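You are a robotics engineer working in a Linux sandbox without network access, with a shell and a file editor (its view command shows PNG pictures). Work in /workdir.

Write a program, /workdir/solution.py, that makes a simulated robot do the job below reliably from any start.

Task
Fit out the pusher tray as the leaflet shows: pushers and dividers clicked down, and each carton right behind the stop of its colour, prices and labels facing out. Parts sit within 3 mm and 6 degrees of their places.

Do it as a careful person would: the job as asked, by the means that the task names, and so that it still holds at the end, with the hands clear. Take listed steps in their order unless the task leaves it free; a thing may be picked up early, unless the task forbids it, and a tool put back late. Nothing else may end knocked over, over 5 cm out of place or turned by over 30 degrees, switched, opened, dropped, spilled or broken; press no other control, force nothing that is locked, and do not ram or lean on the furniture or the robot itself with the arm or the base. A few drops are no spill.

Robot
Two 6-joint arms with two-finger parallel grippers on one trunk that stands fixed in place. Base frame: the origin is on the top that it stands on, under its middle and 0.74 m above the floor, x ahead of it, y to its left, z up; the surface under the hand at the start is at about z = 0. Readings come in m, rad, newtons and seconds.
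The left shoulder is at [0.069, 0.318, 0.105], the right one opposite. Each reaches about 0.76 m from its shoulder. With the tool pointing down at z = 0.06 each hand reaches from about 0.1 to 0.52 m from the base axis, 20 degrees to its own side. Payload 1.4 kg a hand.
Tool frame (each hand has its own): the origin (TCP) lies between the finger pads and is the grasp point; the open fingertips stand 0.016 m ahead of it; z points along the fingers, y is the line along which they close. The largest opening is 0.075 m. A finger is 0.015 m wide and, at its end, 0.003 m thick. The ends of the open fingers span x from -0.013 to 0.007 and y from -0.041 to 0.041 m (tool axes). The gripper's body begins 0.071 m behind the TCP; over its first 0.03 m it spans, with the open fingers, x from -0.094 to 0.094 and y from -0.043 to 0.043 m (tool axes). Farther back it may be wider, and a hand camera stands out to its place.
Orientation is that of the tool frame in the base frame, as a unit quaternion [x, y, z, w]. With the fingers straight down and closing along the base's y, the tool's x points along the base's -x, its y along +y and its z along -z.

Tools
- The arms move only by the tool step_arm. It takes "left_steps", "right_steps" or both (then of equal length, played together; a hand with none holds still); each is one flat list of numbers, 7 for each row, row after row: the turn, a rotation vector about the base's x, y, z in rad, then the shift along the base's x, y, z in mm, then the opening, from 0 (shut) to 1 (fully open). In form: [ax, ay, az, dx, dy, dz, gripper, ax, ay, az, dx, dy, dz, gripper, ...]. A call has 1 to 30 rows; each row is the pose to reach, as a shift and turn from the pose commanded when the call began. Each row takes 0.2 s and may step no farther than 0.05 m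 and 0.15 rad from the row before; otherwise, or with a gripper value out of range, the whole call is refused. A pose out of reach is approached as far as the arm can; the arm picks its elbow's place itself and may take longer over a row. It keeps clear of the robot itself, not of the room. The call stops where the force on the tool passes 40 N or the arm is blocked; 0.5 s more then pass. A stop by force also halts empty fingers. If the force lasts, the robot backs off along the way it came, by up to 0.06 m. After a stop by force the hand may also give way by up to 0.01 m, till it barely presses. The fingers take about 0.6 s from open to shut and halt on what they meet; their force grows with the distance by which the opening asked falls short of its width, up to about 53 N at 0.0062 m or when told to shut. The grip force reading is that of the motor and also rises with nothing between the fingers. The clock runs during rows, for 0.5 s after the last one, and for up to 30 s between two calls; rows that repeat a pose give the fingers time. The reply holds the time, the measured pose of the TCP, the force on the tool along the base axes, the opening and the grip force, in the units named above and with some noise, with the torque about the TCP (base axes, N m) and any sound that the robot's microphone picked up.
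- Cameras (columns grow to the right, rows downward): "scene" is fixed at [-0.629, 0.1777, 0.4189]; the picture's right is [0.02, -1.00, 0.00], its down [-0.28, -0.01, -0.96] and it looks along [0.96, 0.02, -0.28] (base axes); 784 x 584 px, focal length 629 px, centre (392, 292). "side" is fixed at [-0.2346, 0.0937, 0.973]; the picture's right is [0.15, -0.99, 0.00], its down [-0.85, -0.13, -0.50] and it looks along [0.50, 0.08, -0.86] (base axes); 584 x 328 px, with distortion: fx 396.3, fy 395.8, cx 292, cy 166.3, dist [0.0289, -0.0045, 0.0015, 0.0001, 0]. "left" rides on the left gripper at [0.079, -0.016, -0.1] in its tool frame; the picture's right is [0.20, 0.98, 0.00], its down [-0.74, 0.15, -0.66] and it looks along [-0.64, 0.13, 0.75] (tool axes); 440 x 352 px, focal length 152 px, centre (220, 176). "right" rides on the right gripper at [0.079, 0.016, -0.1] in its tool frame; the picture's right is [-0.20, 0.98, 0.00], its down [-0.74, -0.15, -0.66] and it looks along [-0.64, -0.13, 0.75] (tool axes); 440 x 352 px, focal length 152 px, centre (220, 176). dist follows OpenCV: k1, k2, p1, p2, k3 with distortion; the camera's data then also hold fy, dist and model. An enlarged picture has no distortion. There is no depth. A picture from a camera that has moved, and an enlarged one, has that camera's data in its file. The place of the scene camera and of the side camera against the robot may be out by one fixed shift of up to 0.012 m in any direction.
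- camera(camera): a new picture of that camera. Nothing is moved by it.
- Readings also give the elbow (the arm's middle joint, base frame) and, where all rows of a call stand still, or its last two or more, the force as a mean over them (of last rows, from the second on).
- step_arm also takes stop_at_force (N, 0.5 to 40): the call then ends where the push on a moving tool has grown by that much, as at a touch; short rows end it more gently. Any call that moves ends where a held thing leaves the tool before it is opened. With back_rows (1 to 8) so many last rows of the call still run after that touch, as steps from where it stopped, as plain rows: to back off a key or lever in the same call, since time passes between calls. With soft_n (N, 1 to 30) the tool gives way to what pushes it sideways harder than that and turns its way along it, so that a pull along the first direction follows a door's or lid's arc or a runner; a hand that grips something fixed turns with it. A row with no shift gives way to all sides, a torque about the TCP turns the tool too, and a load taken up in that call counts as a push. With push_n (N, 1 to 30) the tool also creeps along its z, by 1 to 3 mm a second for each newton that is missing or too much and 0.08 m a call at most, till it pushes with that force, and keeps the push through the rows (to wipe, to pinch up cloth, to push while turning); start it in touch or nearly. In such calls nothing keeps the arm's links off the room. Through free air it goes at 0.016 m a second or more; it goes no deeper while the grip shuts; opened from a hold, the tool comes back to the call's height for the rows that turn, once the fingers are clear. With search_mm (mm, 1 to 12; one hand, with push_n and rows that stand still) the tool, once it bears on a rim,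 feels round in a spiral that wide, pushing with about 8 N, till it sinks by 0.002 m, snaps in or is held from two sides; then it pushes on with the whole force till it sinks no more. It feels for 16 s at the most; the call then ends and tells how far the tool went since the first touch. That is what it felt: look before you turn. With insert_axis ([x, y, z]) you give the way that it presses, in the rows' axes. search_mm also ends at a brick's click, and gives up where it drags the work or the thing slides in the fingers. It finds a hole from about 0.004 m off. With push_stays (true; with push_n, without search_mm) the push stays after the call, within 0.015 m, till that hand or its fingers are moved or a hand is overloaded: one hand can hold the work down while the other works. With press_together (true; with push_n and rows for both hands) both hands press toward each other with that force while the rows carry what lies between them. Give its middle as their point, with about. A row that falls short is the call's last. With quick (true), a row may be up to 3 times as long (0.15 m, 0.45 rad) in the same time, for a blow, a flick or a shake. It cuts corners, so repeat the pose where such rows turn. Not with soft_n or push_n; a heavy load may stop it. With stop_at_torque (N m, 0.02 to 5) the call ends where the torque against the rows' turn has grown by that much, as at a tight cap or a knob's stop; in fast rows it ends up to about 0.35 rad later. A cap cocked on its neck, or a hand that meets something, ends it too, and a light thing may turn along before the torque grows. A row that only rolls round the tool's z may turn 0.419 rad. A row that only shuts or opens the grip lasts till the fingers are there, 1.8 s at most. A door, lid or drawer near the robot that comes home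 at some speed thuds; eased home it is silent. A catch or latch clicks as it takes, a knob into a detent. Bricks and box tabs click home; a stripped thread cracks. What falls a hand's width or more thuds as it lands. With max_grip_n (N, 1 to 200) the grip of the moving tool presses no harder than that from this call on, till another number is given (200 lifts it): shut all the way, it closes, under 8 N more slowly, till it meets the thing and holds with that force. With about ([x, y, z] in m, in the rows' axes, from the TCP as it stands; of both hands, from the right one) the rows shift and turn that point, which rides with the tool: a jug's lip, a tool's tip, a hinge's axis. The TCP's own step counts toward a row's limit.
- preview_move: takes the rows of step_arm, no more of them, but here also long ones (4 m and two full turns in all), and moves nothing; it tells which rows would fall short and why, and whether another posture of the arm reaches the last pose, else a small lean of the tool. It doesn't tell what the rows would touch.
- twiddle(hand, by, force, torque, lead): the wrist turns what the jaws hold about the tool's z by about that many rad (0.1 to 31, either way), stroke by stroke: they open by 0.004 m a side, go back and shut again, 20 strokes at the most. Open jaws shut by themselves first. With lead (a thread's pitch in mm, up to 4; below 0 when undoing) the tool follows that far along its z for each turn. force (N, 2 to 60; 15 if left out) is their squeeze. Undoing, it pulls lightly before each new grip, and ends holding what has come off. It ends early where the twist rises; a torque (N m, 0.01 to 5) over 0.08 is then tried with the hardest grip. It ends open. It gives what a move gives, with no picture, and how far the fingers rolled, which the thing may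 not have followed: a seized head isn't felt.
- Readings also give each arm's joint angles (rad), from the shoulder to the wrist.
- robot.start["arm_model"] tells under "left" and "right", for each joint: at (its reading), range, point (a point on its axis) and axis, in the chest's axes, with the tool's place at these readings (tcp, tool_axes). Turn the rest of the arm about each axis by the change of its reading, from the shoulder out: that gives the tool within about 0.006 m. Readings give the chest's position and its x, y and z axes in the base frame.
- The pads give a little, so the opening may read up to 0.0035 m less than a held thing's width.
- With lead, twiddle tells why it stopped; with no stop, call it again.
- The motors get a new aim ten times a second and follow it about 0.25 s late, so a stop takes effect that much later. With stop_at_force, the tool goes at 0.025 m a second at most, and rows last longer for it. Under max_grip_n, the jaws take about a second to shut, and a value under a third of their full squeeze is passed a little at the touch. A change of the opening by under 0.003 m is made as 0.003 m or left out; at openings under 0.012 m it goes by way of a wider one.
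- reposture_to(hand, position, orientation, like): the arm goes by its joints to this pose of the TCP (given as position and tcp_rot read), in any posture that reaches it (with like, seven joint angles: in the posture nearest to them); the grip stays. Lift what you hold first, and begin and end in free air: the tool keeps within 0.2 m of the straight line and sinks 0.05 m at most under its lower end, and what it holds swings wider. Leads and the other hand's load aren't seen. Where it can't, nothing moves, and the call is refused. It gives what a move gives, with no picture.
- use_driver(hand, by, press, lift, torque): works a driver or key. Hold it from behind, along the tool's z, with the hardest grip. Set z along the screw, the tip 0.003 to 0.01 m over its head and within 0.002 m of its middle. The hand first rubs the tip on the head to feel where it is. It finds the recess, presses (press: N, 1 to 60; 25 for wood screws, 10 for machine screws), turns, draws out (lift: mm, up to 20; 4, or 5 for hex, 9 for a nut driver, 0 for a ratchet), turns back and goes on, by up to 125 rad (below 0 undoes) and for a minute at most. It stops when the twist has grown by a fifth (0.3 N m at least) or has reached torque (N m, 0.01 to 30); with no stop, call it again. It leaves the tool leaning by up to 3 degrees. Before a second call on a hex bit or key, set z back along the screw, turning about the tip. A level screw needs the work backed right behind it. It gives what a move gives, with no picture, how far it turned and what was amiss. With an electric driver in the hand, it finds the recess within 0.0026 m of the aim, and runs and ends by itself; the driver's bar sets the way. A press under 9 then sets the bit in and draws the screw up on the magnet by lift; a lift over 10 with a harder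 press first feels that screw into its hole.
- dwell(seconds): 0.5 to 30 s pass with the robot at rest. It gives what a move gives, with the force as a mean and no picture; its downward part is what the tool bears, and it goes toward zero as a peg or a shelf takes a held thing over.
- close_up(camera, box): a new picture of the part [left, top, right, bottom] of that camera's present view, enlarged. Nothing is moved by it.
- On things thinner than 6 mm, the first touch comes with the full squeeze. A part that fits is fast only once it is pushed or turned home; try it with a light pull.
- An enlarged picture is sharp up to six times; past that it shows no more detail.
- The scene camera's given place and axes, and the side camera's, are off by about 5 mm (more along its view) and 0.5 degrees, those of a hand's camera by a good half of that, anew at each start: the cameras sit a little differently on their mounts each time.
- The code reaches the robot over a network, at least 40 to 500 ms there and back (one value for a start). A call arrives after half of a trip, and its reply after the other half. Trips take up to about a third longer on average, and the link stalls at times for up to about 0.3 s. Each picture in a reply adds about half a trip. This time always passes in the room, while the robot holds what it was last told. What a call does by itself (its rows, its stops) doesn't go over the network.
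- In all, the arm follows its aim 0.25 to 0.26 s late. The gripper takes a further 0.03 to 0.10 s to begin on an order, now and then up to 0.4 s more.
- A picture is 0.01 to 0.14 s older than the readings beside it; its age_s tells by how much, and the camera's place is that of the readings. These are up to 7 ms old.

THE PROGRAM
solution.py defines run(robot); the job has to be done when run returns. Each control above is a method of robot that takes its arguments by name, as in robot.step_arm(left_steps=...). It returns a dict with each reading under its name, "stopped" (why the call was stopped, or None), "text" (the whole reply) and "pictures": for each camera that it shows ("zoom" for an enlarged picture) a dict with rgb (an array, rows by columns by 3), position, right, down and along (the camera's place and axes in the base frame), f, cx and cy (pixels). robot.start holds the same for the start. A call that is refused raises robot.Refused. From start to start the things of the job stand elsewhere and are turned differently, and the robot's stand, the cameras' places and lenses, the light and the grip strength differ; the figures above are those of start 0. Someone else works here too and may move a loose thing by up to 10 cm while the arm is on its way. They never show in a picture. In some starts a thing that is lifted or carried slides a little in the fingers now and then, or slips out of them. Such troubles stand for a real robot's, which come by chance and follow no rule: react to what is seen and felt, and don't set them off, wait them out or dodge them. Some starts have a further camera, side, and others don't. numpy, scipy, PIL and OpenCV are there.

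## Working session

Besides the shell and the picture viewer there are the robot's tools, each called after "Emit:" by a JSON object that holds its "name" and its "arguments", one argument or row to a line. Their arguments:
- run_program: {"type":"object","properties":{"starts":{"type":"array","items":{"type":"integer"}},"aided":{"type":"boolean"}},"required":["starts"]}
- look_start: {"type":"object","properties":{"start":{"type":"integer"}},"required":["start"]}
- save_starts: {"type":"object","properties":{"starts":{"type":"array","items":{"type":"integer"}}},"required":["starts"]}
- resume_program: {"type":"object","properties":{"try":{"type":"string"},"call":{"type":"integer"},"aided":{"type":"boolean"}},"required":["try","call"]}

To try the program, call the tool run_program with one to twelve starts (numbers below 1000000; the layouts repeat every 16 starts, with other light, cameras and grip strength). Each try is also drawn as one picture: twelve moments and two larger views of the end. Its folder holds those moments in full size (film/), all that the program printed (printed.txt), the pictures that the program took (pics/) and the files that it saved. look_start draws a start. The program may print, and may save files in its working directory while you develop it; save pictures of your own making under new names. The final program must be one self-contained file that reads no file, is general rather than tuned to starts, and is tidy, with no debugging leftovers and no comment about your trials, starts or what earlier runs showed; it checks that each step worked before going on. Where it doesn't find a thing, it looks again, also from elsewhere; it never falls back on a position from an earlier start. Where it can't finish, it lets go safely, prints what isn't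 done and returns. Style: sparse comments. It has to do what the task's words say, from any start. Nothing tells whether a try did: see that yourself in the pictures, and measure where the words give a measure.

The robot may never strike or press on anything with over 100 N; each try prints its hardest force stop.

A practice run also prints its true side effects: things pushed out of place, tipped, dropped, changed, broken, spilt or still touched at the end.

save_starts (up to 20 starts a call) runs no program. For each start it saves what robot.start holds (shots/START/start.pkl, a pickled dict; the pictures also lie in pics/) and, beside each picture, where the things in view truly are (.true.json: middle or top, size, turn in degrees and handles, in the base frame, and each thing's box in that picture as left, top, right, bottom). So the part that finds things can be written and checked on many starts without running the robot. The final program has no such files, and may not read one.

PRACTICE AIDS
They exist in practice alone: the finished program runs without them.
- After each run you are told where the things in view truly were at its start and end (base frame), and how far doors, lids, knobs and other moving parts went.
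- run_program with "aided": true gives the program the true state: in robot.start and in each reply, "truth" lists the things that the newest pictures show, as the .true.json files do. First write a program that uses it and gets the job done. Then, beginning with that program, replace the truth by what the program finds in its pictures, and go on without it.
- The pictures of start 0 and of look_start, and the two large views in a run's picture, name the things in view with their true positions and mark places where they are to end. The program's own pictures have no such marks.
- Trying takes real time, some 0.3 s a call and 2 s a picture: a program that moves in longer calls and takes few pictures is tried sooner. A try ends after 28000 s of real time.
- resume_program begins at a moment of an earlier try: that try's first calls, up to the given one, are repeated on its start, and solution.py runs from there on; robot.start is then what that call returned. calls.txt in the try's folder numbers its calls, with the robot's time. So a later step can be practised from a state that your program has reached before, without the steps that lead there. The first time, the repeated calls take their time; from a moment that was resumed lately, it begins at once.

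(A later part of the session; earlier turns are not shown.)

```bash
cd /workdir; wc -l src/*.py; ls runs | tail -12; cat src/60_hands.py
```

```text
   106 src/00_head.py
    73 src/10_solids.py
    62 src/12_parts.py
    22 src/14_robot.py
   236 src/20_arm.py
   203 src/30_fit.py
    71 src/35_adjust.py
   137 src/40_space.py
   146 src/42_kinds.py
    67 src/45_shot.py
   135 src/47_find.py
   128 src/50_world.py
   337 src/52_survey.py
   232 src/55_plan.py
   425 src/60_hands.py
   177 src/70_job.py
  2557 total
031_start125
031_start129
032_start112
032_start114
032_start115
032_start116
032_start117
032_start121
032_start123
032_start124
032_start125
032_start129
# ---------------------------------------------------------------- handling the parts

POKES = np.array([turn(z=yaw * DEG) @ turn(y=tilt * DEG) @ turn(z=roll * DEG) @ turn(x=PI) @ shift(0.002, 0, -0.016)
                  for yaw in range(0, 360, 30) for tilt in (0, 15, 30, 45) for roll in (0, 90, 180, 270)])


class Hands(Survey):
    """The single steps: pick up, put down, hand over and press home."""

    may_slide = True

    def look_at(self, arm, thing):
        shot = self.shoot(arm)
        shot.enlarge_on(place(thing.T, thing.shape.corners))
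        return shot

    def confirm(self, thing, shot):
        """Where the shot has a resting thing, for the hand that took it."""
        fit = best_fit(shot.views(self.scene(thing))[::-1], thing.shape, nearby(thing.T, 5 * MM),
                       lambda S: belief(S, 0.006, 0.002, 0.012, 0.06), 5)
        log('   confirm', thing.name, '%.2f' % fit.score, round(fit.seen), offset(thing.T, fit.T) * U)  #D
        keep('confirm', shot, fit)  #D
        if fit.score < (0.31 if thing.kind in STOP_KINDS.values() else 0.4) - 0.05 * min(thing.doubts, 2):
            thing.doubts += 1
            thing.leave(None)
            raise Trouble(f'the {thing.name} is not where it was')
        if self.review([shot], [t for t in self.loose(thing.T[None, :3, 3], 0.15) if t is not thing]):
            raise Trouble(f'something near the {thing.name} has moved')
        return fit

    def check_grip(self, thing, shots):
        """Fits a held thing, which may have slid between the pads. Tells by how much it has."""
        arm, before = thing.arm, thing.T
        if not arm.holds(thing.grasp):
            raise Trouble(f'the {thing.name} has slipped out')
        H, views = arm.tool(), [view for shot in shots for view in shot.views(self.scene(thing))][::-1]

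        def prior(T):
            A = adjoint(inv(H) @ T)
            return T, A.T @ np.diag(np.array([0.003, 0.0015, 0.003, 0.012, 0.04, 0.012]) ** -2) @ A

        fit = Fit(views, thing.shape, before, prior(before), (3.5, 2.5, 2, 1.5, 1, 0.7))
        if fit.score < max(0.55, thing.match - 0.12):
            starts = [H @ shift(x * MM, 0, z * MM) @ turn(y=a * DEG) @ thing.grip
                      for x in (-7, 0, 7) for z in (-6, 0, 6, 12) for a in (0, -8, 8, -17, 17, -28, 28)]
            other = best_fit(views, thing.shape, starts, prior, 5)
            fit = other if other.score > max(fit.score + 0.1, 0.5) else fit
        log('   grip', '%.2f' % fit.score, round(fit.seen), offset(inv(thing.grip), inv(fit.T) @ H) * U, 'gap %.1f' % (arm.gap * 1e3))  #D
        keep('grip', shots, fit)  #D
        thing.match = fit.score
        thing.regrip(inv(H) @ (fit.T if fit.score > 0.35 else before))
        return thing.kind.distance(before, thing.T)

    def shut(self, arm, grasp, thing):
        arm.send([arm.aim] * 4, 0.0, grasp.squeeze)
        log('   shut gap %.1f' % (arm.gap * 1e3), arm.force)  #D
        if not arm.holds(grasp):
            arm.part(grasp.opening)
            raise Trouble(f'the {arm.side} hand did not get hold of the {thing.name}')

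    def close_on(self, arm, grasp, thing, T, way=UP):
        """On a flat thing, the fingertips close while they are pressed down."""
        arm.settle(shifted(T, 0.03 * way), 3 * MM, 2)
        arm.creep_to(T)
        if thing.flat:
            arm.creep(shift(z=-0.007) @ arm.tool(arm.aim))
        self.shut(arm, grasp, thing)

    def withdraw(self, arm, opening):
        """Lets go and rises clear."""
        arm.part(opening)
        arm.creep(shift(z=0.03) @ arm.tool(), stride=0.003)

    def on_tray(self, thing):
        return TRAY.distance(place(inv(self.tray.T) @ thing.T, thing.shape.points)).min() < 3 * MM

    def pick(self, thing, arm, grasp, skew):
        opening = widened(grasp.opening, skew)
        T, way, _ = levelled(thing.T @ grasp.G, opening, skew)
        self.descend(arm, shifted(T, 0.03 * way + 0.04 * UP), opening)
        shot = self.look_at(arm, thing)
        fit = self.confirm(thing, shot)
        self.sightings.append(Sighting(shot, thing.spot, fit))
        X = fit.T @ grasp.G
        T = shift(z=max(0, -lowest(fingers(X, opening)))) @ X if thing.flat else levelled(X, opening, skew)[0]
        self.close_on(arm, grasp, thing, T, way)
        free = thing.kind.at_rest(thing.T) and not self.on_tray(thing)
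        thing.home = thing.T if free else thing.home
        raised = (arm.tool() - X)[2, 3] * (not skew)
        thing.take(arm, grasp, inv(shift(z=raised) @ X) @ fit.T)
        arm.creep(shift(z=0.022 if free else 0.05) @ arm.tool(), stride=0.002)
        self.ascend(arm)
        self.check_grip(thing, [self.look_at(arm, thing)])

    def put(self, thing, X):
        """Puts a thing down, unless it has slid so far that this has to be planned anew."""
        arm = thing.arm
        self.descend(arm, shift(z=0.05) @ X @ inv(thing.grip))
        if self.check_grip(thing, [self.look_at(arm, thing)]) > 8 * MM:
            return
        T = X @ inv(thing.grip)
        arm.settle(shift(z=0.02) @ T, 4 * MM, 1)
        arm.creep_to(shift(z=0.004) @ T)
        arm.creep(shift(z=-0.004) @ T, 0.5 * (arm.aim - arm.q))
        opening = thing.grasp.opening
        thing.leave(Spot(thing.kind.settled(thing.T)))
        self.withdraw(arm, opening)
        self.ascend(arm)

    def hand_over(self, thing, X, taker, grasp):
        giver = thing.arm
        self.park(taker)
        self.travel(giver, giver.joints(X @ inv(thing.grip)))
        giver.settle(X @ inv(thing.grip), 4 * MM, 1)
        if self.check_grip(thing, [self.look_at(giver, thing)]) > 8 * MM:
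            return
        self.travel(taker, taker.joints(thing.T @ grasp.G @ shift(z=-0.07)), grasp.opening)
        shot = self.look_at(taker, thing)
        fit = best_fit(shot.views(self.scene(thing))[::-1], thing.shape, nearby(thing.T, 6 * MM, (-6 * MM, 0, 6 * MM)),
                       lambda S: belief(S, 0.006, 0.006, 0.025, 0.025), 5)
        log('   offered', '%.2f' % fit.score, round(fit.seen), offset(thing.T, fit.T) * U)  #D
        keep('offered', shot, fit)  #D
        T = (fit.T if fit.score > 0.35 else thing.T) @ grasp.G
        try:
            taker.settle(T @ shift(z=-0.035), 2.5 * MM)
            taker.creep_to(T, 2 * MM)
            self.shut(taker, grasp, thing)
        except Trouble:
            taker.creep(T @ shift(z=-0.07), stride=0.004)
            raise
        opening = thing.grasp.opening
        thing.take(taker, grasp, inv(grasp.G))
        giver.part(opening)
        giver.creep(giver.tool() @ shift(z=-0.07), stride=0.004)
        self.check_grip(thing, [self.look_at(taker, thing)])
        self.travel(giver, self.rest_posture(giver))

    def elbow_room(self):
        """The shift of the tray, well under 5 cm, that takes the stops' slots away from the arms' feet; or None."""
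        ways = np.array([(d * np.cos(a), d * np.sin(a), 0) for d in (0, 0.022, 0.03, 0.038) for a in np.arange(24) * PI / 12])
        X = shifted(self.tray.T, ways)
        slots = carried(X, np.array([seat.at[:3, 3] for seat in STAGES[2]]))
        far = np.min([np.linalg.norm(slots - arm.foot, axis=2) for arm in self.arms], axis=(0, 2))
        clear = room([(X, TRAY)], self.scene(self.tray) + self.fixtures())
        cost = (0.132 - far).clip(0) + 0.4 * np.linalg.norm(ways, axis=1) + (0.02 - clear).clip(0) + (clear < 0.008)
        return ways[cost.argmin()] if far[0] < 0.118 and ways[cost.argmin()].any() else None

    def slide_tray(self):
        """Draws the empty tray along by its rear rail. That is done once at the most."""
        tray, way, planner = self.tray, self.elbow_room(), Planner(self, self.tray, [])
        if way is None or planner.picks[0].min() == np.inf or len(tray.failures) > 3:
            self.may_slide = False
            return
        arm, grasp = planner.holds[planner.picks[0].argmin()]
        tray.failures.append((arm, grasp, 'pick'))
        self.descend(arm, shift(z=0.07) @ tray.T @ grasp.G, grasp.opening)
        self.close_on(arm, grasp, tray, self.tray_fit(self.look_at(arm, tray)) @ grasp.G)
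        start, self.may_slide = arm.tool(), False
        for pull in np.arange(0, 20, 1.5):
            arm.creep(shift(*way) @ start, arm.give(pull * unit(way)))
            log('   slid', pull, way * 1e3, (arm.tool() - start)[:3, 3] * 1e3, offset(start, arm.tool())[3:] / DEG, arm.force)  #D
            if (way - (arm.tool() - start)[:3, 3]) @ unit(way) < 5 * MM:
                break
        arm.relax()
        self.tray_moved(arm.tool() @ inv(start) @ tray.T)
        self.withdraw(arm, grasp.opening)
        self.ascend(arm)
        self.tray_fit(self.look_at(arm, tray))

    def seat_shot(self, arm, seat):
        shot, long = self.shoot(arm), seat.kind.shape.radius > 0.08
        for P in place(inv(shot.C) @ self.tray.T @ seat.at, [(0, -0.085, 0.01), (0, 0.085, 0.01)] if long else [(0, 0, 0.025)]):
            if shot.wide.shows(P, 10) and shot.wide.pixel(P)[1] < 0.68 * shot.wide.size[1]:
                shot.enlarge(shot.wide.pixel(P), shot.wide.size / (3 if long else 2.5))
        return shot

    def listen(self, arm, thing):
        """A snap tells that the part is home; a pop, that some part has come loose."""
        if 'pop' in arm.heard:
            for part in self.fixed():
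                part.presses_due = part.seat.buttons[:1]
        if arm.snapped and thing.seat.buttons:
            thing.presses_due, thing.clicked = [], True
        arm.heard = set()

    def misfit(self, thing, shots):
        """None if the part sits right in shots that are aligned with the tray; else its fit."""
        S, middle = thing.T, frame(thing.shape.middle)
        starts = [S @ shift(0, y, z) for y, z in ((0, 0), (0.005, 0), (0.01, 0), (-0.004, 0), (0, 0.005), (0, 0.01))]
        views = [view for shot in shots for view in shot.views(self.scene(thing))][::-1]
        seated = Fit(views, thing.shape, S, belief(S, 0.003, 0.001, 0.015, 0.03), (2.5, 2, 1.5, 1, 0.7))
        fit = best_fit(views, thing.shape, starts, lambda T: belief(T, 0.003, 0.002, 0.04, 0.04), 4) if views else seated
        fit = fit if fit.score > seated.score + 0.1 else seated
        off = offset(S @ middle, fit.T @ middle)
        log('   seated?', thing.name, '%.2f' % seated.score, '%.2f' % fit.score, round(fit.seen), off * U)  #D
        keep('seated', shots, fit)  #D
        near = np.linalg.norm(off[:3]) < thing.seat.play and np.linalg.norm(off[3:]) < 5.3 * DEG
        return None if fit.seen < 25 or near and fit.score > 0.3 else fit

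    def check_seat(self, thing, shots):
        """A part counts as loose again if it doesn't sit right, also with a further look."""
        fit = self.misfit(thing, shots)
        if fit and len(shots) < 2:
            fit = self.misfit(thing, shots + self.aligned(self.inspect(place(thing.T, thing.shape.corners), 1), self.tray.T))
        if fit:
            thing.leave(Spot(fit.T) if fit.score > 0.45 else None)
            raise Trouble(f'the {thing.name} does not sit right')

    def poke(self, thing, button):
        """The arm and the pose of its shut fingers for pressing on a part."""
        pokes, options = POKES[np.abs(POKES[:, 0, 0]) > 0.98] if thing.kind is DIVIDER_KIND else POKES, []
        for arm in self.arms:
            Q = np.array([arm.joints(shift(z=z) @ thing.T @ button @ pokes) for z in (0, 0.014, 0.04)])
            cost, space = strain(arm, Q) + 0.4 * np.abs(Q[0] - arm.q).sum(1), self.space(arm, parked=True)
            options += [(cost[i], arm, button @ pokes[i]) for i in np.argsort(cost)[:60]
                        if cost[i] < np.inf and space.clearance(Q[1:, i], 0.0).min() > 0.007]
        if not options:
            raise Trouble(f'no fingertip gets to the {thing.name}')
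        return min(options, key=lambda option: option[0])[1:]

    def press(self, thing):
        """Presses a part home, at the next of its buttons."""
        button, *thing.presses_due = thing.presses_due
        arm, poke = self.poke(thing, button)
        self.descend(arm, shift(z=0.045) @ thing.T @ poke, 0.0)
        shot = self.seat_shot(arm, thing.seat)
        tray = self.tray_fit(shot)
        S, shot.correction = tray @ thing.seat.at, self.tray.T @ inv(tray)
        if not thing.clicked:
            self.check_seat(thing, [shot])
        if apart(arm.tool(), S @ poke)[0] > 0.06:
            self.descend(arm, shift(z=0.045) @ S @ poke, 0.0)
        arm.heard = set()
        arm.settle(shift(z=0.014) @ S @ poke, 2.5 * MM, 2)
        arm.creep(shift(z=-0.002) @ S @ poke)
        arm.bear((S @ button)[:3, 3], 36)
        self.listen(arm, thing)
        arm.creep(shift(z=0.03) @ S @ poke, stride=0.004)
        self.ascend(arm)


class Fitting:
    """Brings a held part into its seat by sight. A small part is watched by the other hand's camera as well."""

    PROBES = [(0, 0), (0, 0), (0.7, 0), (-0.7, 0), (0, -1), (0, 1), (0.7, -1), (-0.7, -1)]
    RUBS = [(0, -0.7), (0, -4.5), (0, 3.5), (2.5, -0.7), (-2.5, -0.7)]
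    RIM, SWING = 10 * MM, np.eye(6)[1]

    def __init__(self, hands, thing, seat, X):
        self.hands, self.thing, self.seat, self.arm = hands, thing, seat, thing.arm
        self.S, self.watcher = hands.tray.T @ seat.at, None
        self.flip = inv(self.S) @ X

    def posture(self, E):
        return self.seat.posture(self.arm, self.S, E, self.flip @ inv(self.thing.grip))

    def over(self, E):
        return self.arm.tool(self.posture(E))

    def post_watcher(self):
        hands, corners = self.hands, self.thing.shape.corners
        space = hands.space(hands.other(self.arm))
        space.obstacles += self.arm.body(self.posture(np.eye(4)), OPEN)
        P = np.vstack([place(T, corners) for T in (self.S @ self.seat.entry[0], self.S @ self.seat.entry[-1])])
        swept = sum((self.arm.body(self.posture(E), OPEN) for E in self.seat.path), [])
        q, _ = hands.outlook(space, P, np.ones(len(P)), normal=self.S[:3, 1], shunned=swept)
        if q is not None:
            with suppress(NoWay):
                hands.travel(space.arm, q, OPEN)
                self.watcher = space.arm

    def shots(self):
        """What both cameras see, as the holding hand has the tray."""
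        hands, shot = self.hands, self.hands.seat_shot(self.arm, self.seat)
        tray = hands.tray_fit(shot)
        self.S = tray @ self.seat.at
        return [shot] + hands.aligned([hands.look_at(self.watcher, self.thing)] if self.watcher else [], tray)

    def look(self):
        """Finds the seat and the part anew. Tells how far the part has slid in the fingers."""
        thing, shots = self.thing, self.shots()
        slid = self.hands.check_grip(thing, shots)
        if thing.kind.marks and thing.match > 0.5:
            flip, margin = facing(thing.kind, thing.T, shots, self.hands.scene(thing))
            log('   facing', flip is thing.kind.flips[0], round(margin, 1))  #D
            if margin > 3 and flip is not thing.kind.flips[0]:
                thing.regrip(thing.grip @ flip)
                raise Trouble(f'the {thing.name} is the wrong way round')
        return slid

    def line_up(self, E, within):
        self.arm.settle(self.over(E), 2.5 * MM, 2)
        for _ in range(2):
            self.look()
            if self.arm.miss(self.over(E)) > within:
                self.arm.settle(self.over(E), within)
            if self.seat.push or self.arm.miss(self.over(E)) < within:
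                break

    def thread(self):
        """Brings a carton's foot in between the dividers, and on to just over its place."""
        above, between, last = self.seat.entry
        for _ in range(4):
            self.line_up(above, 1.3 * MM)
            self.arm.creep(self.over(between))
            if self.look() < 3.5 * MM and apart(self.arm.tool(), self.over(between))[0] < 7 * MM:
                self.arm.creep_to(self.over(last @ shift(0, 0.001, 0.002)), 5 * MM)
                return self.line_up(last, 1.3 * MM)
            self.arm.creep(self.over(above))
        raise Trouble(f'the {self.thing.name} does not go in')

    def snug(self):
        """Lowers a carton almost to the floor and brings its foot up against the stop."""
        arm, aim = self.arm, np.array([0, 2.5, 2]) * MM
        for k in range(4):
            arm.creep(self.over(shift(*aim)))
            if k:
                self.look()
            foot = offset(self.S, self.thing.T)[:3]
            log('   snug', aim * 1e3, offset(self.S, self.thing.T) * U, arm.force)  #D
            if k and foot[1] < 0.4 * MM and abs(foot[0]) < 1.5 * MM:
                return
            aim += ((0, -1.8 * MM, 1.5 * MM) - foot) * (0.5, 1, 0.6)

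    def foot(self, q):
        """The corners of the part's underside over its seat, for a posture."""
        P = self.thing.shape.corners
        return place(inv(self.S) @ self.arm.tool(q) @ self.thing.grip, P[P[:, 2] < 0.1 * MM])

    def swung(self, q, height, measure=np.mean):
        """The posture with only the shoulder turned, until the underside is at a height."""
        z = [measure(self.foot(q + d * self.SWING)[:, 2]) for d in (0, -0.01)]
        return q - 0.01 * self.SWING * (height - z[0]) / (z[1] - z[0])

    def poise(self, probe):
        """Comes to rest where the shoulder alone takes the part into its notches, so that the other joints stay put."""
        arm, mouth = self.arm, self.posture(probe @ shift(0, -0.7 * MM, self.RIM))
        q = self.swung(mouth, self.RIM + 6 * MM, np.min)
        for _ in range(7):
            arm.settle(arm.tool(q), tries=1)
            through = self.swung(arm.q, self.RIM)
            error = np.abs(self.foot(through) - self.foot(mouth)).max(0)
            log('   poise', np.round(error * 1e3, 2).tolist())  #D
            if (error < np.array([0.45, 0.7, 2]) * MM).all():
                break
            q = q - 0.5 * (through - mouth)

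    def on_rim(self):
        log('   height', (self.foot(self.arm.q)[:, 2] * 1e3), self.foot(self.arm.q).mean(0) * 1e3, self.arm.force, self.arm.heard)  #D
        return self.foot(self.arm.q)[:, 2].max() > 8.5 * MM

    def swing_in(self, probe):
        """Lowers a long part into both rails. A divider that lands on a rim is rubbed about on it."""
        arm = self.arm
        self.poise(probe)
        arm.creep(arm.tool(arm.aim + self.swung(arm.q, self.RIM - 6 * MM) - arm.q))
        for x, y in self.RUBS if self.thing.kind is DIVIDER_KIND else ():
            if not self.on_rim():
                break
            height = min(self.foot(arm.q)[:, 2].mean(), self.RIM)
            arm.rub(self.over(probe @ shift(x * MM, y * MM, height)))
        if self.on_rim():
            return False
        arm.creep(self.over(shift(0, -0.7 * MM, -MM)))
        if not arm.snapped:
            self.look()
        self.on_rim()  #D
        return arm.snapped or self.foot(arm.q)[:, 2].max() < 6.5 * MM

    def drop_in(self, probe):
        """Lowers a stop into its slot."""
        arm, T = self.arm, self.over(probe)
        for z in (6, -1, -5):
            arm.creep(shift(z=z * MM) @ T)
            height = (arm.tool() - T)[2, 3]
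            log('   lower', z, (arm.tool() - T)[:3, 3] * 1e3, offset(T, arm.tool())[3:] / DEG, arm.force, arm.heard)  #D
            if not 4.5 * MM < height < 11.5 * MM:
                break
        return height < 4.5 * MM

    def insert(self):
        """Lowers the part into its slots. If it lands on a rim, it is tried again a little to the side."""
        arm, thing, (*before, last) = self.arm, self.thing, self.seat.entry
        for E in before:
            self.line_up(E, 2 * MM)
            arm.creep_to(self.over(last))
        for x, y in self.PROBES:
            probe = shift(x * MM, y * MM)
            self.line_up(probe @ last, (4 if self.seat.buttons else 1.2) * MM)
            if not thing.kind.spared([thing.grasp])[0]:
                break
            if self.swing_in(probe) if self.seat.buttons else self.drop_in(probe):
                return
            arm.creep(self.over(last))
        arm.creep(self.over(self.seat.entry[0]))
        raise Trouble(f'the {thing.name} does not go in')

    def run(self):
        hands, thing, seat, arm = self.hands, self.thing, self.seat, self.arm
        hands.descend(arm, self.over(shift(z=0.025) @ seat.entry[0]))
        if not seat.buttons:
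            self.post_watcher()
        self.look()
        arm.heard = set()
        if seat.push:
            self.insert()
            if not arm.snapped:
                arm.bear(arm.tool()[:3, 3], seat.push)
        else:
            self.thread()
            self.snug()
        opening = thing.grasp.parting
        thing.leave(hands.tray.spot, seat)
        thing.presses_due = seat.buttons
        hands.listen(arm, thing)
        hands.withdraw(arm, opening)
        if not seat.buttons:
            arm.move(hands.ladder(arm, arm.tool(arm.aim), arm.gap)[:3])
            shots = self.shots()
            for shot in shots:
                shot.correction = thing.T @ inv(self.S) @ shot.correction
            hands.check_seat(thing, shots)
        hands.ascend(arm)
```

```bash
cd /workdir; cat src/20_arm.py; cat src/70_job.py
```

```text
# ---------------------------------------------------------------- arms

SHOULDER, UPPER, FORE, WRIST, BEND = (0.02, 0.1052), 0.264, 0.2522, 0.074, 0.2403
TOOL = np.array([0.044, 0.0, 0.1663])
LOW = np.array([-2.57, -1.5, 0.1, -1.535, 0.1, -2.06])
HIGH = np.array([2.57, 2.0, 3.0, 1.535, 3.04, 2.06])
STICTION = np.array([0.7, 1.1, 1.3, -1.5, 1.2, 1.1]) * DEG
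STIFFNESS = np.array([80, 80, 80, 10, 10, 10])
SHAKE = (1, 1, -1, -1)
OPEN = 0.075


def spin(axis, a):
    R = np.zeros(np.shape(a) + (3, 3))
    i, j = (axis + 1) % 3, (axis + 2) % 3
    R[..., axis, axis] = 1
    R[..., i, i] = R[..., j, j] = np.cos(a)
    R[..., j, i] = np.sin(a)
    R[..., i, j] = -R[..., j, i]
    return R


def forward(q):
    """Poses of the upper arm, the forearm, the wrist and the tool over the arm's foot."""
    lean = np.cumsum(q[..., 1:4], -1)
    spans = np.stack([np.sin(lean - (0, BEND, 0)), np.cos(lean - (0, BEND, 0))], -1) * [[UPPER], [FORE], [WRIST]]
    r, z = np.moveaxis(np.cumsum(np.concatenate([0 * spans[..., :1, :] + SHOULDER, spans], -2), -2), -1, 0)
    T = np.zeros(q.shape[:-1] + (4, 4, 4))
    T[..., :3, :3, :3] = spin(2, q[..., :1]) @ spin(1, lean)
    T[..., 3, :3, :3] = T[..., 2, :3, :3] @ spin(0, q[..., 4] - PI / 2) @ spin(2, q[..., 5])
    T[..., 3] = np.stack([r * np.cos(q[..., :1]), r * np.sin(q[..., :1]), z, 1 + 0 * z], -1)
    T[..., 3, :3, 3] += T[..., 3, :3, :3] @ TOOL
    return np.moveaxis(T, -3, 0)


def backward(T, foot):
    """Joint angles for tool poses; out of reach the elbow comes out straight."""
    w = T[..., :3, 3] - TOOL[0] * T[..., :3, 0] - TOOL[2] * T[..., :3, 2] - foot
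    heading = np.arctan2(w[..., 1], w[..., 0])
    c, s = np.cos(heading), np.sin(heading)
    across = [c * T[..., 1, i] - s * T[..., 0, i] for i in range(3)]
    lean = np.arctan2(c * T[..., 0, 2] + s * T[..., 1, 2], T[..., 2, 2]) % (2 * PI)
    r = np.hypot(w[..., 0], w[..., 1]) - SHOULDER[0] - WRIST * np.sin(lean)
    z = w[..., 2] - SHOULDER[1] - WRIST * np.cos(lean)
    elbow = np.arccos(((r * r + z * z - UPPER ** 2 - FORE ** 2) / (2 * UPPER * FORE)).clip(-1, 1))
    shoulder = np.arctan2(r, z) - np.arctan2(FORE * np.sin(elbow), UPPER + FORE * np.cos(elbow))
    return np.stack([heading, shoulder, elbow + BEND, lean - shoulder - elbow - BEND,
                     np.arccos(across[2].clip(-1, 1)), np.arctan2(across[0], across[1])], -1)


def slack(q):
    """How far the joints are from their limits and from a straight elbow."""
    return np.minimum(np.minimum(q - LOW, HIGH - q).min(-1), 0.5 * (q[..., 2] - BEND - 0.3))


def camera_pose(data):
    R = np.array([data['right'], data['down'], data['along']], float).T
    return frame(data['position'], Rotation.from_matrix(R).as_matrix())


class Arm:
    """One arm. Joint angles are as the motors read them; poses are true ones, as far as the trim knows.

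    The trim holds six joint offsets, four sags, the camera's offset and the foot's shift."""

    def __init__(self, robot, side):
        self.robot, self.side = robot, side
        self.foot = np.array([0.06, 0.3 if side == 'left' else -0.3, 0.0])
        self.trim, self.tables = np.zeros(19), []
        self.opening, self.squeeze, self.load, self.heard = OPEN, 200, None, set()
        self.read(robot.start)
        self.aim = self.q
        self.mount = inv(self.tool()) @ camera_pose(robot.start['pictures'][side])

    def read(self, reply):
        R = Rotation.from_quat(reply[self.side + '_tcp_rot']).as_matrix()
        self.q = backward(frame(reply[self.side + '_position'], R), self.foot)
        self.gap = reply[self.side + '_finger_gap']
        self.force = np.array(reply[self.side + '_contact_force'])

    def error(self, q, trim):
        lean = np.sin(np.cumsum(q[..., 1:4], -1) - (0, BEND, 0)) * (0.5, 0.3, 0.12)
        weight = np.concatenate([0 * q[..., :1], np.cumsum(lean[..., ::-1], -1)[..., ::-1],
                                 -0.1 * np.cos(q[..., 4:5]), 0 * q[..., :1]], -1)
        return trim[:6] + weight * np.r_[0, trim[6:10], 0]

    def chain(self, q, trim=None):
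        trim = self.trim if trim is None else trim
        return frame(self.foot + trim[16:]) @ forward(q + self.error(q, trim))

    def tool(self, q=None):
        return self.chain(self.q if q is None else q)[3]

    def camera(self, q, trim=None):
        trim = self.trim if trim is None else trim
        return self.chain(q, trim)[3] @ self.mount @ nudge(trim[10:16])

    def hand(self, T, gap):
        return fingers(T, gap) + [(T, PALM), (T @ frame(self.mount[:3, 3]), CAMERA)]

    def body(self, q, gap):
        """The arm as [(pose, shape)]: the hand's four pieces, then the links."""
        *links, T = self.chain(q)
        return self.hand(T, gap) + list(zip(links, LINKS))

    def joints(self, T):
        q = backward(T, self.foot + self.trim[16:])
        return q - self.error(q - self.trim[:6], self.trim)

    def leaning(self, T, pivot):
        """Joint angles for tool poses, tilted outward about the pivot as far as the wrist needs."""
        for _ in range(4):
            q = self.joints(T)
            excess = np.maximum(q[..., 3] - 1.47, 0.2 * (BEND + 0.5 - q[..., 2]))
            tilt = np.zeros(T.shape) + np.eye(4)
            tilt[..., :3, :3] = spin(2, q[..., 0]) @ spin(1, -excess.clip(0, 0.12)) @ spin(2, -q[..., 0])
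            T = shifted(tilt @ shifted(T, -pivot), pivot)
        return self.joints(T)

    def give(self, force, point=(0, 0, 0)):
        """How far a force on a point of the tool bends each joint."""
        P = carried(self.tool(self.q + 1e-4 * np.eye(6)), np.array([point]))[:, 0]
        return (P - place(self.tool(), point)) @ force / 1e-4 / STIFFNESS

    def send(self, path, opening=None, squeeze=None):
        """Plays joint angles as rows, one each unless that is too long."""
        self.opening = self.opening if opening is None else opening
        options = {} if squeeze in (None, self.squeeze) else {'max_grip_n': squeeze}
        self.squeeze = squeeze or self.squeeze
        path = [self.aim, *np.clip(path, LOW, HIGH)]
        path = [q for start, end in zip(path, path[1:]) for q in self.steps(end, start, 0.047)]
        for i in range(0, len(path), 30):
            A, *poses = forward(np.array([self.aim, *path[i:i + 30]]))[3]
            rows = [np.r_[rotv(T[:3, :3] @ A[:3, :3].T), (T - A)[:3, 3] / MM, self.opening / OPEN] for T in poses]
            reply = self.robot.step_arm(**{self.side + '_steps': np.ravel(rows).tolist()}, **options)
            self.read(reply)
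            self.heard.update(re.findall(r'\b(?:snap|click|pop)\b', reply['text']))
            short = reply['stopped'] or 'out of reach' in reply['text']
            self.aim = self.q - self.give(self.force) if short else path[i:i + 30][-1]
            log_reply(self, reply)  #D
            if short:
                raise Trouble(f'the {self.side} arm did not get to the end of its move')

    @property
    def snapped(self):
        return bool(self.heard - {'pop'})

    def steps(self, q, start=None, stride=0.04):
        """Joint angles from the aim to q, finely enough for rows."""
        start = self.aim if start is None else start
        T = forward(np.linspace(start, q, 9))[3]
        n = 8 * max(max(np.divide(apart(A, B), (stride, 3 * stride))) for A, B in zip(T, T[1:]))
        return list(np.linspace(start, q, int(n) + 2)[1:])

    def move(self, waypoints, opening=None):
        path = [self.aim]
        for q in waypoints:
            path += self.steps(q, path[-1]) + [q]
        self.send(path[1:], opening)

    def relax(self):
        """Takes the strain off the joints."""
        for _ in range(3):
            self.send([*np.linspace(self.aim, self.q, 5)[1:], self.q])
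            if np.linalg.norm(self.force) < 10:
                break
            self.aim = self.q - self.give(self.force)

    def part(self, opening):
        self.relax()
        self.send([self.aim] * 4, opening)

    def holds(self, grasp):
        return max(grasp.width - 6 * MM, 0.9 * MM) < self.gap < grasp.width + 6 * MM

    def miss(self, T):
        """How far the load, or else the tool, is from where a tool pose would have it. Height counts for less."""
        P = place(self.load.grip, self.load.shape.corners) if self.load else np.zeros((1, 3))
        return np.linalg.norm((place(T, P) - place(self.tool(), P)) * (1, 1, 0.4), axis=1).max()

    def settle(self, T, within=1.2 * MM, tries=3):
        """Comes to rest at a pose nearby, in free air. A dying shake frees the joints from their friction."""
        q = self.joints(T)
        if slack(q) < -0.03:
            raise Trouble(f'the {self.side} arm is at the end of its range')
        shake = np.outer(np.linspace(1.5, 0.6, 22) * np.resize(SHAKE, 22), STICTION)
        for _ in range(tries):
            self.send([*self.steps(q, stride=0.02), *q + shake, q, q])
            self.aim = (self.aim + self.q) / 2
            if self.miss(T) < within:
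                break
        log('   settle', _, offset(T, self.tool()) * U, '%.1f' % (self.miss(T) * 1e3))  #D

    def creep(self, T, lead=0.0, stride=0.0015):
        """Goes straight and slowly to a pose, shaking the joints that have to move; lead is added to their aim."""
        A, B = self.tool(self.aim), self.tool(self.joints(T) + lead)
        n = int(max(np.divide(apart(A, B), (stride, 5 * stride)))) + 4
        path = self.joints(np.array([blend(A, B, t) for t in np.linspace(0, 1, n)]))
        way = np.tanh((path[-1] - path[0]) / (0.3 * DEG))
        shake = np.outer(np.resize(SHAKE, n)[::-1], np.abs(way) * STICTION * np.sign(way @ STICTION))
        self.send([*path + shake + way * np.abs(STICTION) * (0.3, 0.3, 0.05, 0.3, 0.3, 0.3), path[-1], path[-1]])

    def creep_to(self, T, within=3 * MM):
        """Creeps, and makes up for what the arm has lagged."""
        self.creep(T)
        for _ in range(2):
            log('   creep', (self.tool() - T)[:3, 3] * 1e3, offset(T, self.tool())[3:] / DEG, self.force)  #D
            if not within < apart(T, self.tool())[0] < 0.015:
                break
            if np.linalg.norm(self.force) < 9:
                self.settle(T, tries=1)
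            else:
                self.creep(T, 0.6 * (self.aim - self.q))
        if apart(T, self.tool())[0] > 0.007:
            raise Trouble(f'something is in the way of the {self.side} hand')

    def rub(self, T):
        """Slides to a pose nearby, shaking and pressing down lightly."""
        q = self.joints(T) - 4 * self.give(UP)
        path = np.vstack([np.linspace(self.aim, q, 9)[1:], [q] * 4])
        self.send([*path + np.outer(np.resize(SHAKE, 12), STICTION), q])

    def bear(self, point, most):
        """Presses down at a point ever harder, until something snaps or the force is reached, and eases off.

        Each joint is aimed beyond its place by just what the force bends it, so that the hand stays as it is."""
        start, give = self.q, self.give(UP, place(inv(self.tool()), point))
        with suppress(Trouble):
            for push in np.arange(9, most + 9, 4.5):
                self.send([*np.linspace(self.aim, start - push * give, 4)[1:], start - push * give])
                log('   bear', push, (self.tool() - self.tool(start))[:3, 3] * 1e3, (self.q - start) / DEG, self.force, self.heard)  #D
                if self.snapped or np.linalg.norm(self.force) > most - 3:
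                    break
        self.relax()


# ---------------------------------------------------------------- the job

class Job(Hands):
    stage = 0

    def free(self, seats):
        return [seat for seat in seats if not any(t.seat is seat for t in self.things)]

    def hindrance(self, thing, seat, seats):
        """How hard the seats of other kinds are to get at with this one filled."""
        spot, total = thing.spot, 0.0
        thing.spot, thing.seat = self.tray.spot, seat
        for other in seats:
            if other.kind is not thing.kind:
                later = next(t for t in self.things if t.kind is other.kind)
                total += min(Planner(self, later, [other]).ends[1].min(), 30)
        thing.spot, thing.seat = spot, None
        return total

    def cheapest(self, seats, most=np.inf):
        """The cost of the best plan for one of the seats, its thing and the seats open to that."""
        best = most, None, None
        for thing in self.things:
            goals = [seat for seat in seats if seat.kind is thing.kind]
            if goals and thing.spot and not thing.seat:
                in_the_way = self.on_tray(thing) or not thing.kind.at_rest(thing.T)
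                extra = self.hindrance(thing, goals[0], seats) / 2 - 25 * in_the_way
                plan = Planner(self, thing, goals).search(best[0] - extra)
                if plan:
                    best = plan[0] + extra, thing, goals
        return best

    def choose(self, seats):
        """The next thing to move and where to: into the tray, or out of the way of what is to go there."""
        cost, *choice = self.cheapest(seats)
        wanted = [t for t in self.loose() if any(seat.kind is t.kind for seat in seats)]
        P = np.array([t.T[:3, 3] for t in wanted] + [(self.tray.T @ seat.at)[:3, 3] for seat in seats])
        for blocker in self.loose(P, 0.16) if cost > 8 else ():
            if blocker.kind in CARTON_KINDS.values() or blocker.kind is DIVIDER_KIND:
                spot, blocker.spot = blocker.spot, None
                relieved = self.cheapest(seats, min(cost, 30) - 3.5)
                blocker.spot = spot
                if relieved[1]:
                    spots = self.free_spots(blocker, 400)
                    away = cdist(spots[:, :3, 3], np.vstack([P, self.tray.T[:3, 3]])).min(1) > 0.22
                    spots = spots[away][np.argsort(np.linalg.norm((spots[away] - spot.T)[:, :3, 3], axis=1))[:24]]
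                    plan = len(spots) and Planner(self, blocker, list(spots)).search(cost - relieved[0])
                    if plan:
                        cost, choice = relieved[0] + max(plan[0], 3.5), (blocker, list(spots))
        if not choice[0]:
            self.forget(wanted + self.missing())
            raise Stuck('no way was found to fit the next part')
        return choice

    def carry(self, thing, goals):
        for _ in range(8):
            plan = Planner(self, thing, goals).search()
            if not plan:
                raise Trouble(f'no way was found for the {thing.name}')
            _, ((arm, grasp, X, how), *rest), skew = plan
            log('STEP', thing.name, 'held' if thing.arm else thing.T[:3, 3] * 1e3, '%.1f' % plan[0], show(plan[1]), round(skew / DEG))  #D
            step = how if thing.arm else 'pick'
            hold = rest[0][:2] if step == 'air' else (arm, grasp)
            try:
                if step == 'pick':
                    self.pick(thing, arm, grasp, skew)
                elif step == 'air':
                    self.hand_over(thing, X, *hold)
                elif step == 'table':
                    self.put(thing, X)
                else:
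                    return Fitting(self, thing, step, X).run()
            except Trouble:
                thing.failures += [(*hold, step)] * (thing.T is not None)
                if thing.arm and isinstance(step, Seat):
                    self.forget(self.missing())
                raise
            if not (rest or thing.arm):
                return
            checkpoint(self)  #D

    def recover(self):
        for arm in self.arms:
            if arm.load:
                arm.send([arm.aim] * 3, 0.0)
                if not arm.holds(arm.load.grasp):
                    arm.load.leave(None)
            elif arm.gap > arm.opening + 1.5 * MM:
                arm.part(min(OPEN, arm.gap + 0.011))
            self.ascend(arm)

    def set_aside(self, thing):
        rest = thing.kind.rests[-1] if thing.kind in STOP_KINDS.values() else np.eye(4)
        self.carry(thing, [thing.home] * (thing.home is not None) + list(self.free_spots(thing, 30) @ rest))

    def check_front(self):
        """Looks over what was last put into each lane."""
        filled = {t.seat: t for t in self.things}
        things = [filled.get(carton) or filled[stop] for stop, carton in zip(*STAGES[2:]) if stop in filled]
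        if things:
            shots = self.aligned(self.inspect(np.vstack([place(t.T, t.shape.corners) for t in things]), 2), self.tray.T)
            for thing in things:
                self.check_seat(thing, shots)

    def advance(self):
        """Does the next thing that is to be done. False when there is none."""
        held = [t for t in self.things if t.arm]
        unclicked = [t for t in self.things if t.seat and t.seat.buttons and (t.presses_due or not t.clicked)]
        stage, seats = next(((k, free) for k, free in enumerate(map(self.free, STAGES)) if free), (len(STAGES), []))
        if held:
            goals = [seat for seat in seats if seat.kind is held[0].kind]
            if goals and not unclicked and not self.lost() and Planner(self, held[0], goals).search():
                self.carry(held[0], goals)
            else:
                self.set_aside(held[0])
        elif unclicked and unclicked[0].presses_due:
            self.press(unclicked[0])
        elif unclicked:
            unclicked[0].leave(Spot(unclicked[0].T))
            raise Trouble(f'the {unclicked[0].name} does not click')
        elif self.may_slide:
            self.slide_tray()
        else:
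            if stage > self.stage:
                self.check_front()
            self.stage = stage
            if not seats:
                return False
            self.seek()
            self.carry(*self.choose(seats))
            adjust(self.arms, self.sightings)
        return True

    def let_go(self, arm):
        """Puts down what the arm still holds; failing that, lowers it where it is until it bears on something."""
        with suppress(Trouble):
            self.set_aside(arm.load)
        with suppress(Trouble):
            while arm.load and self.space(arm).height(arm.q[None])[0] > 2 * MM:
                arm.creep_to(shift(z=-0.01) @ arm.tool())
        if arm.load:
            arm.load.leave(None)
            self.withdraw(arm, min(OPEN, arm.gap + 0.02))

    def work(self):
        setbacks, shaken = 0, False
        while setbacks < 30:
            checkpoint(self)  #D
            try:
                if shaken:
                    self.recover()
                shaken = False
                if self.table is None:
                    self.survey()
                elif not self.advance():
                    break
            except (Trouble, self.robot.Refused) as trouble:
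                print(f'Trying again: {trouble}.')
                log('TROUBLE', trouble); halt(self)  #D
                setbacks, shaken = setbacks + (8 if isinstance(trouble, Stuck) else 1), True

    def finish(self):
        for arm in self.arms:
            with suppress(Trouble, self.robot.Refused):
                if arm.load:
                    self.let_go(arm)
                self.park(arm)
        left = [seat.kind.name for seats in STAGES for seat in self.free(seats)]
        print('Not in the tray: ' + ', '.join(left) + '.' if left else 'All parts are in the tray.')


def run(robot):
    job = Job(robot)
    try:
        job.work()
    finally:
        job.finish()
```

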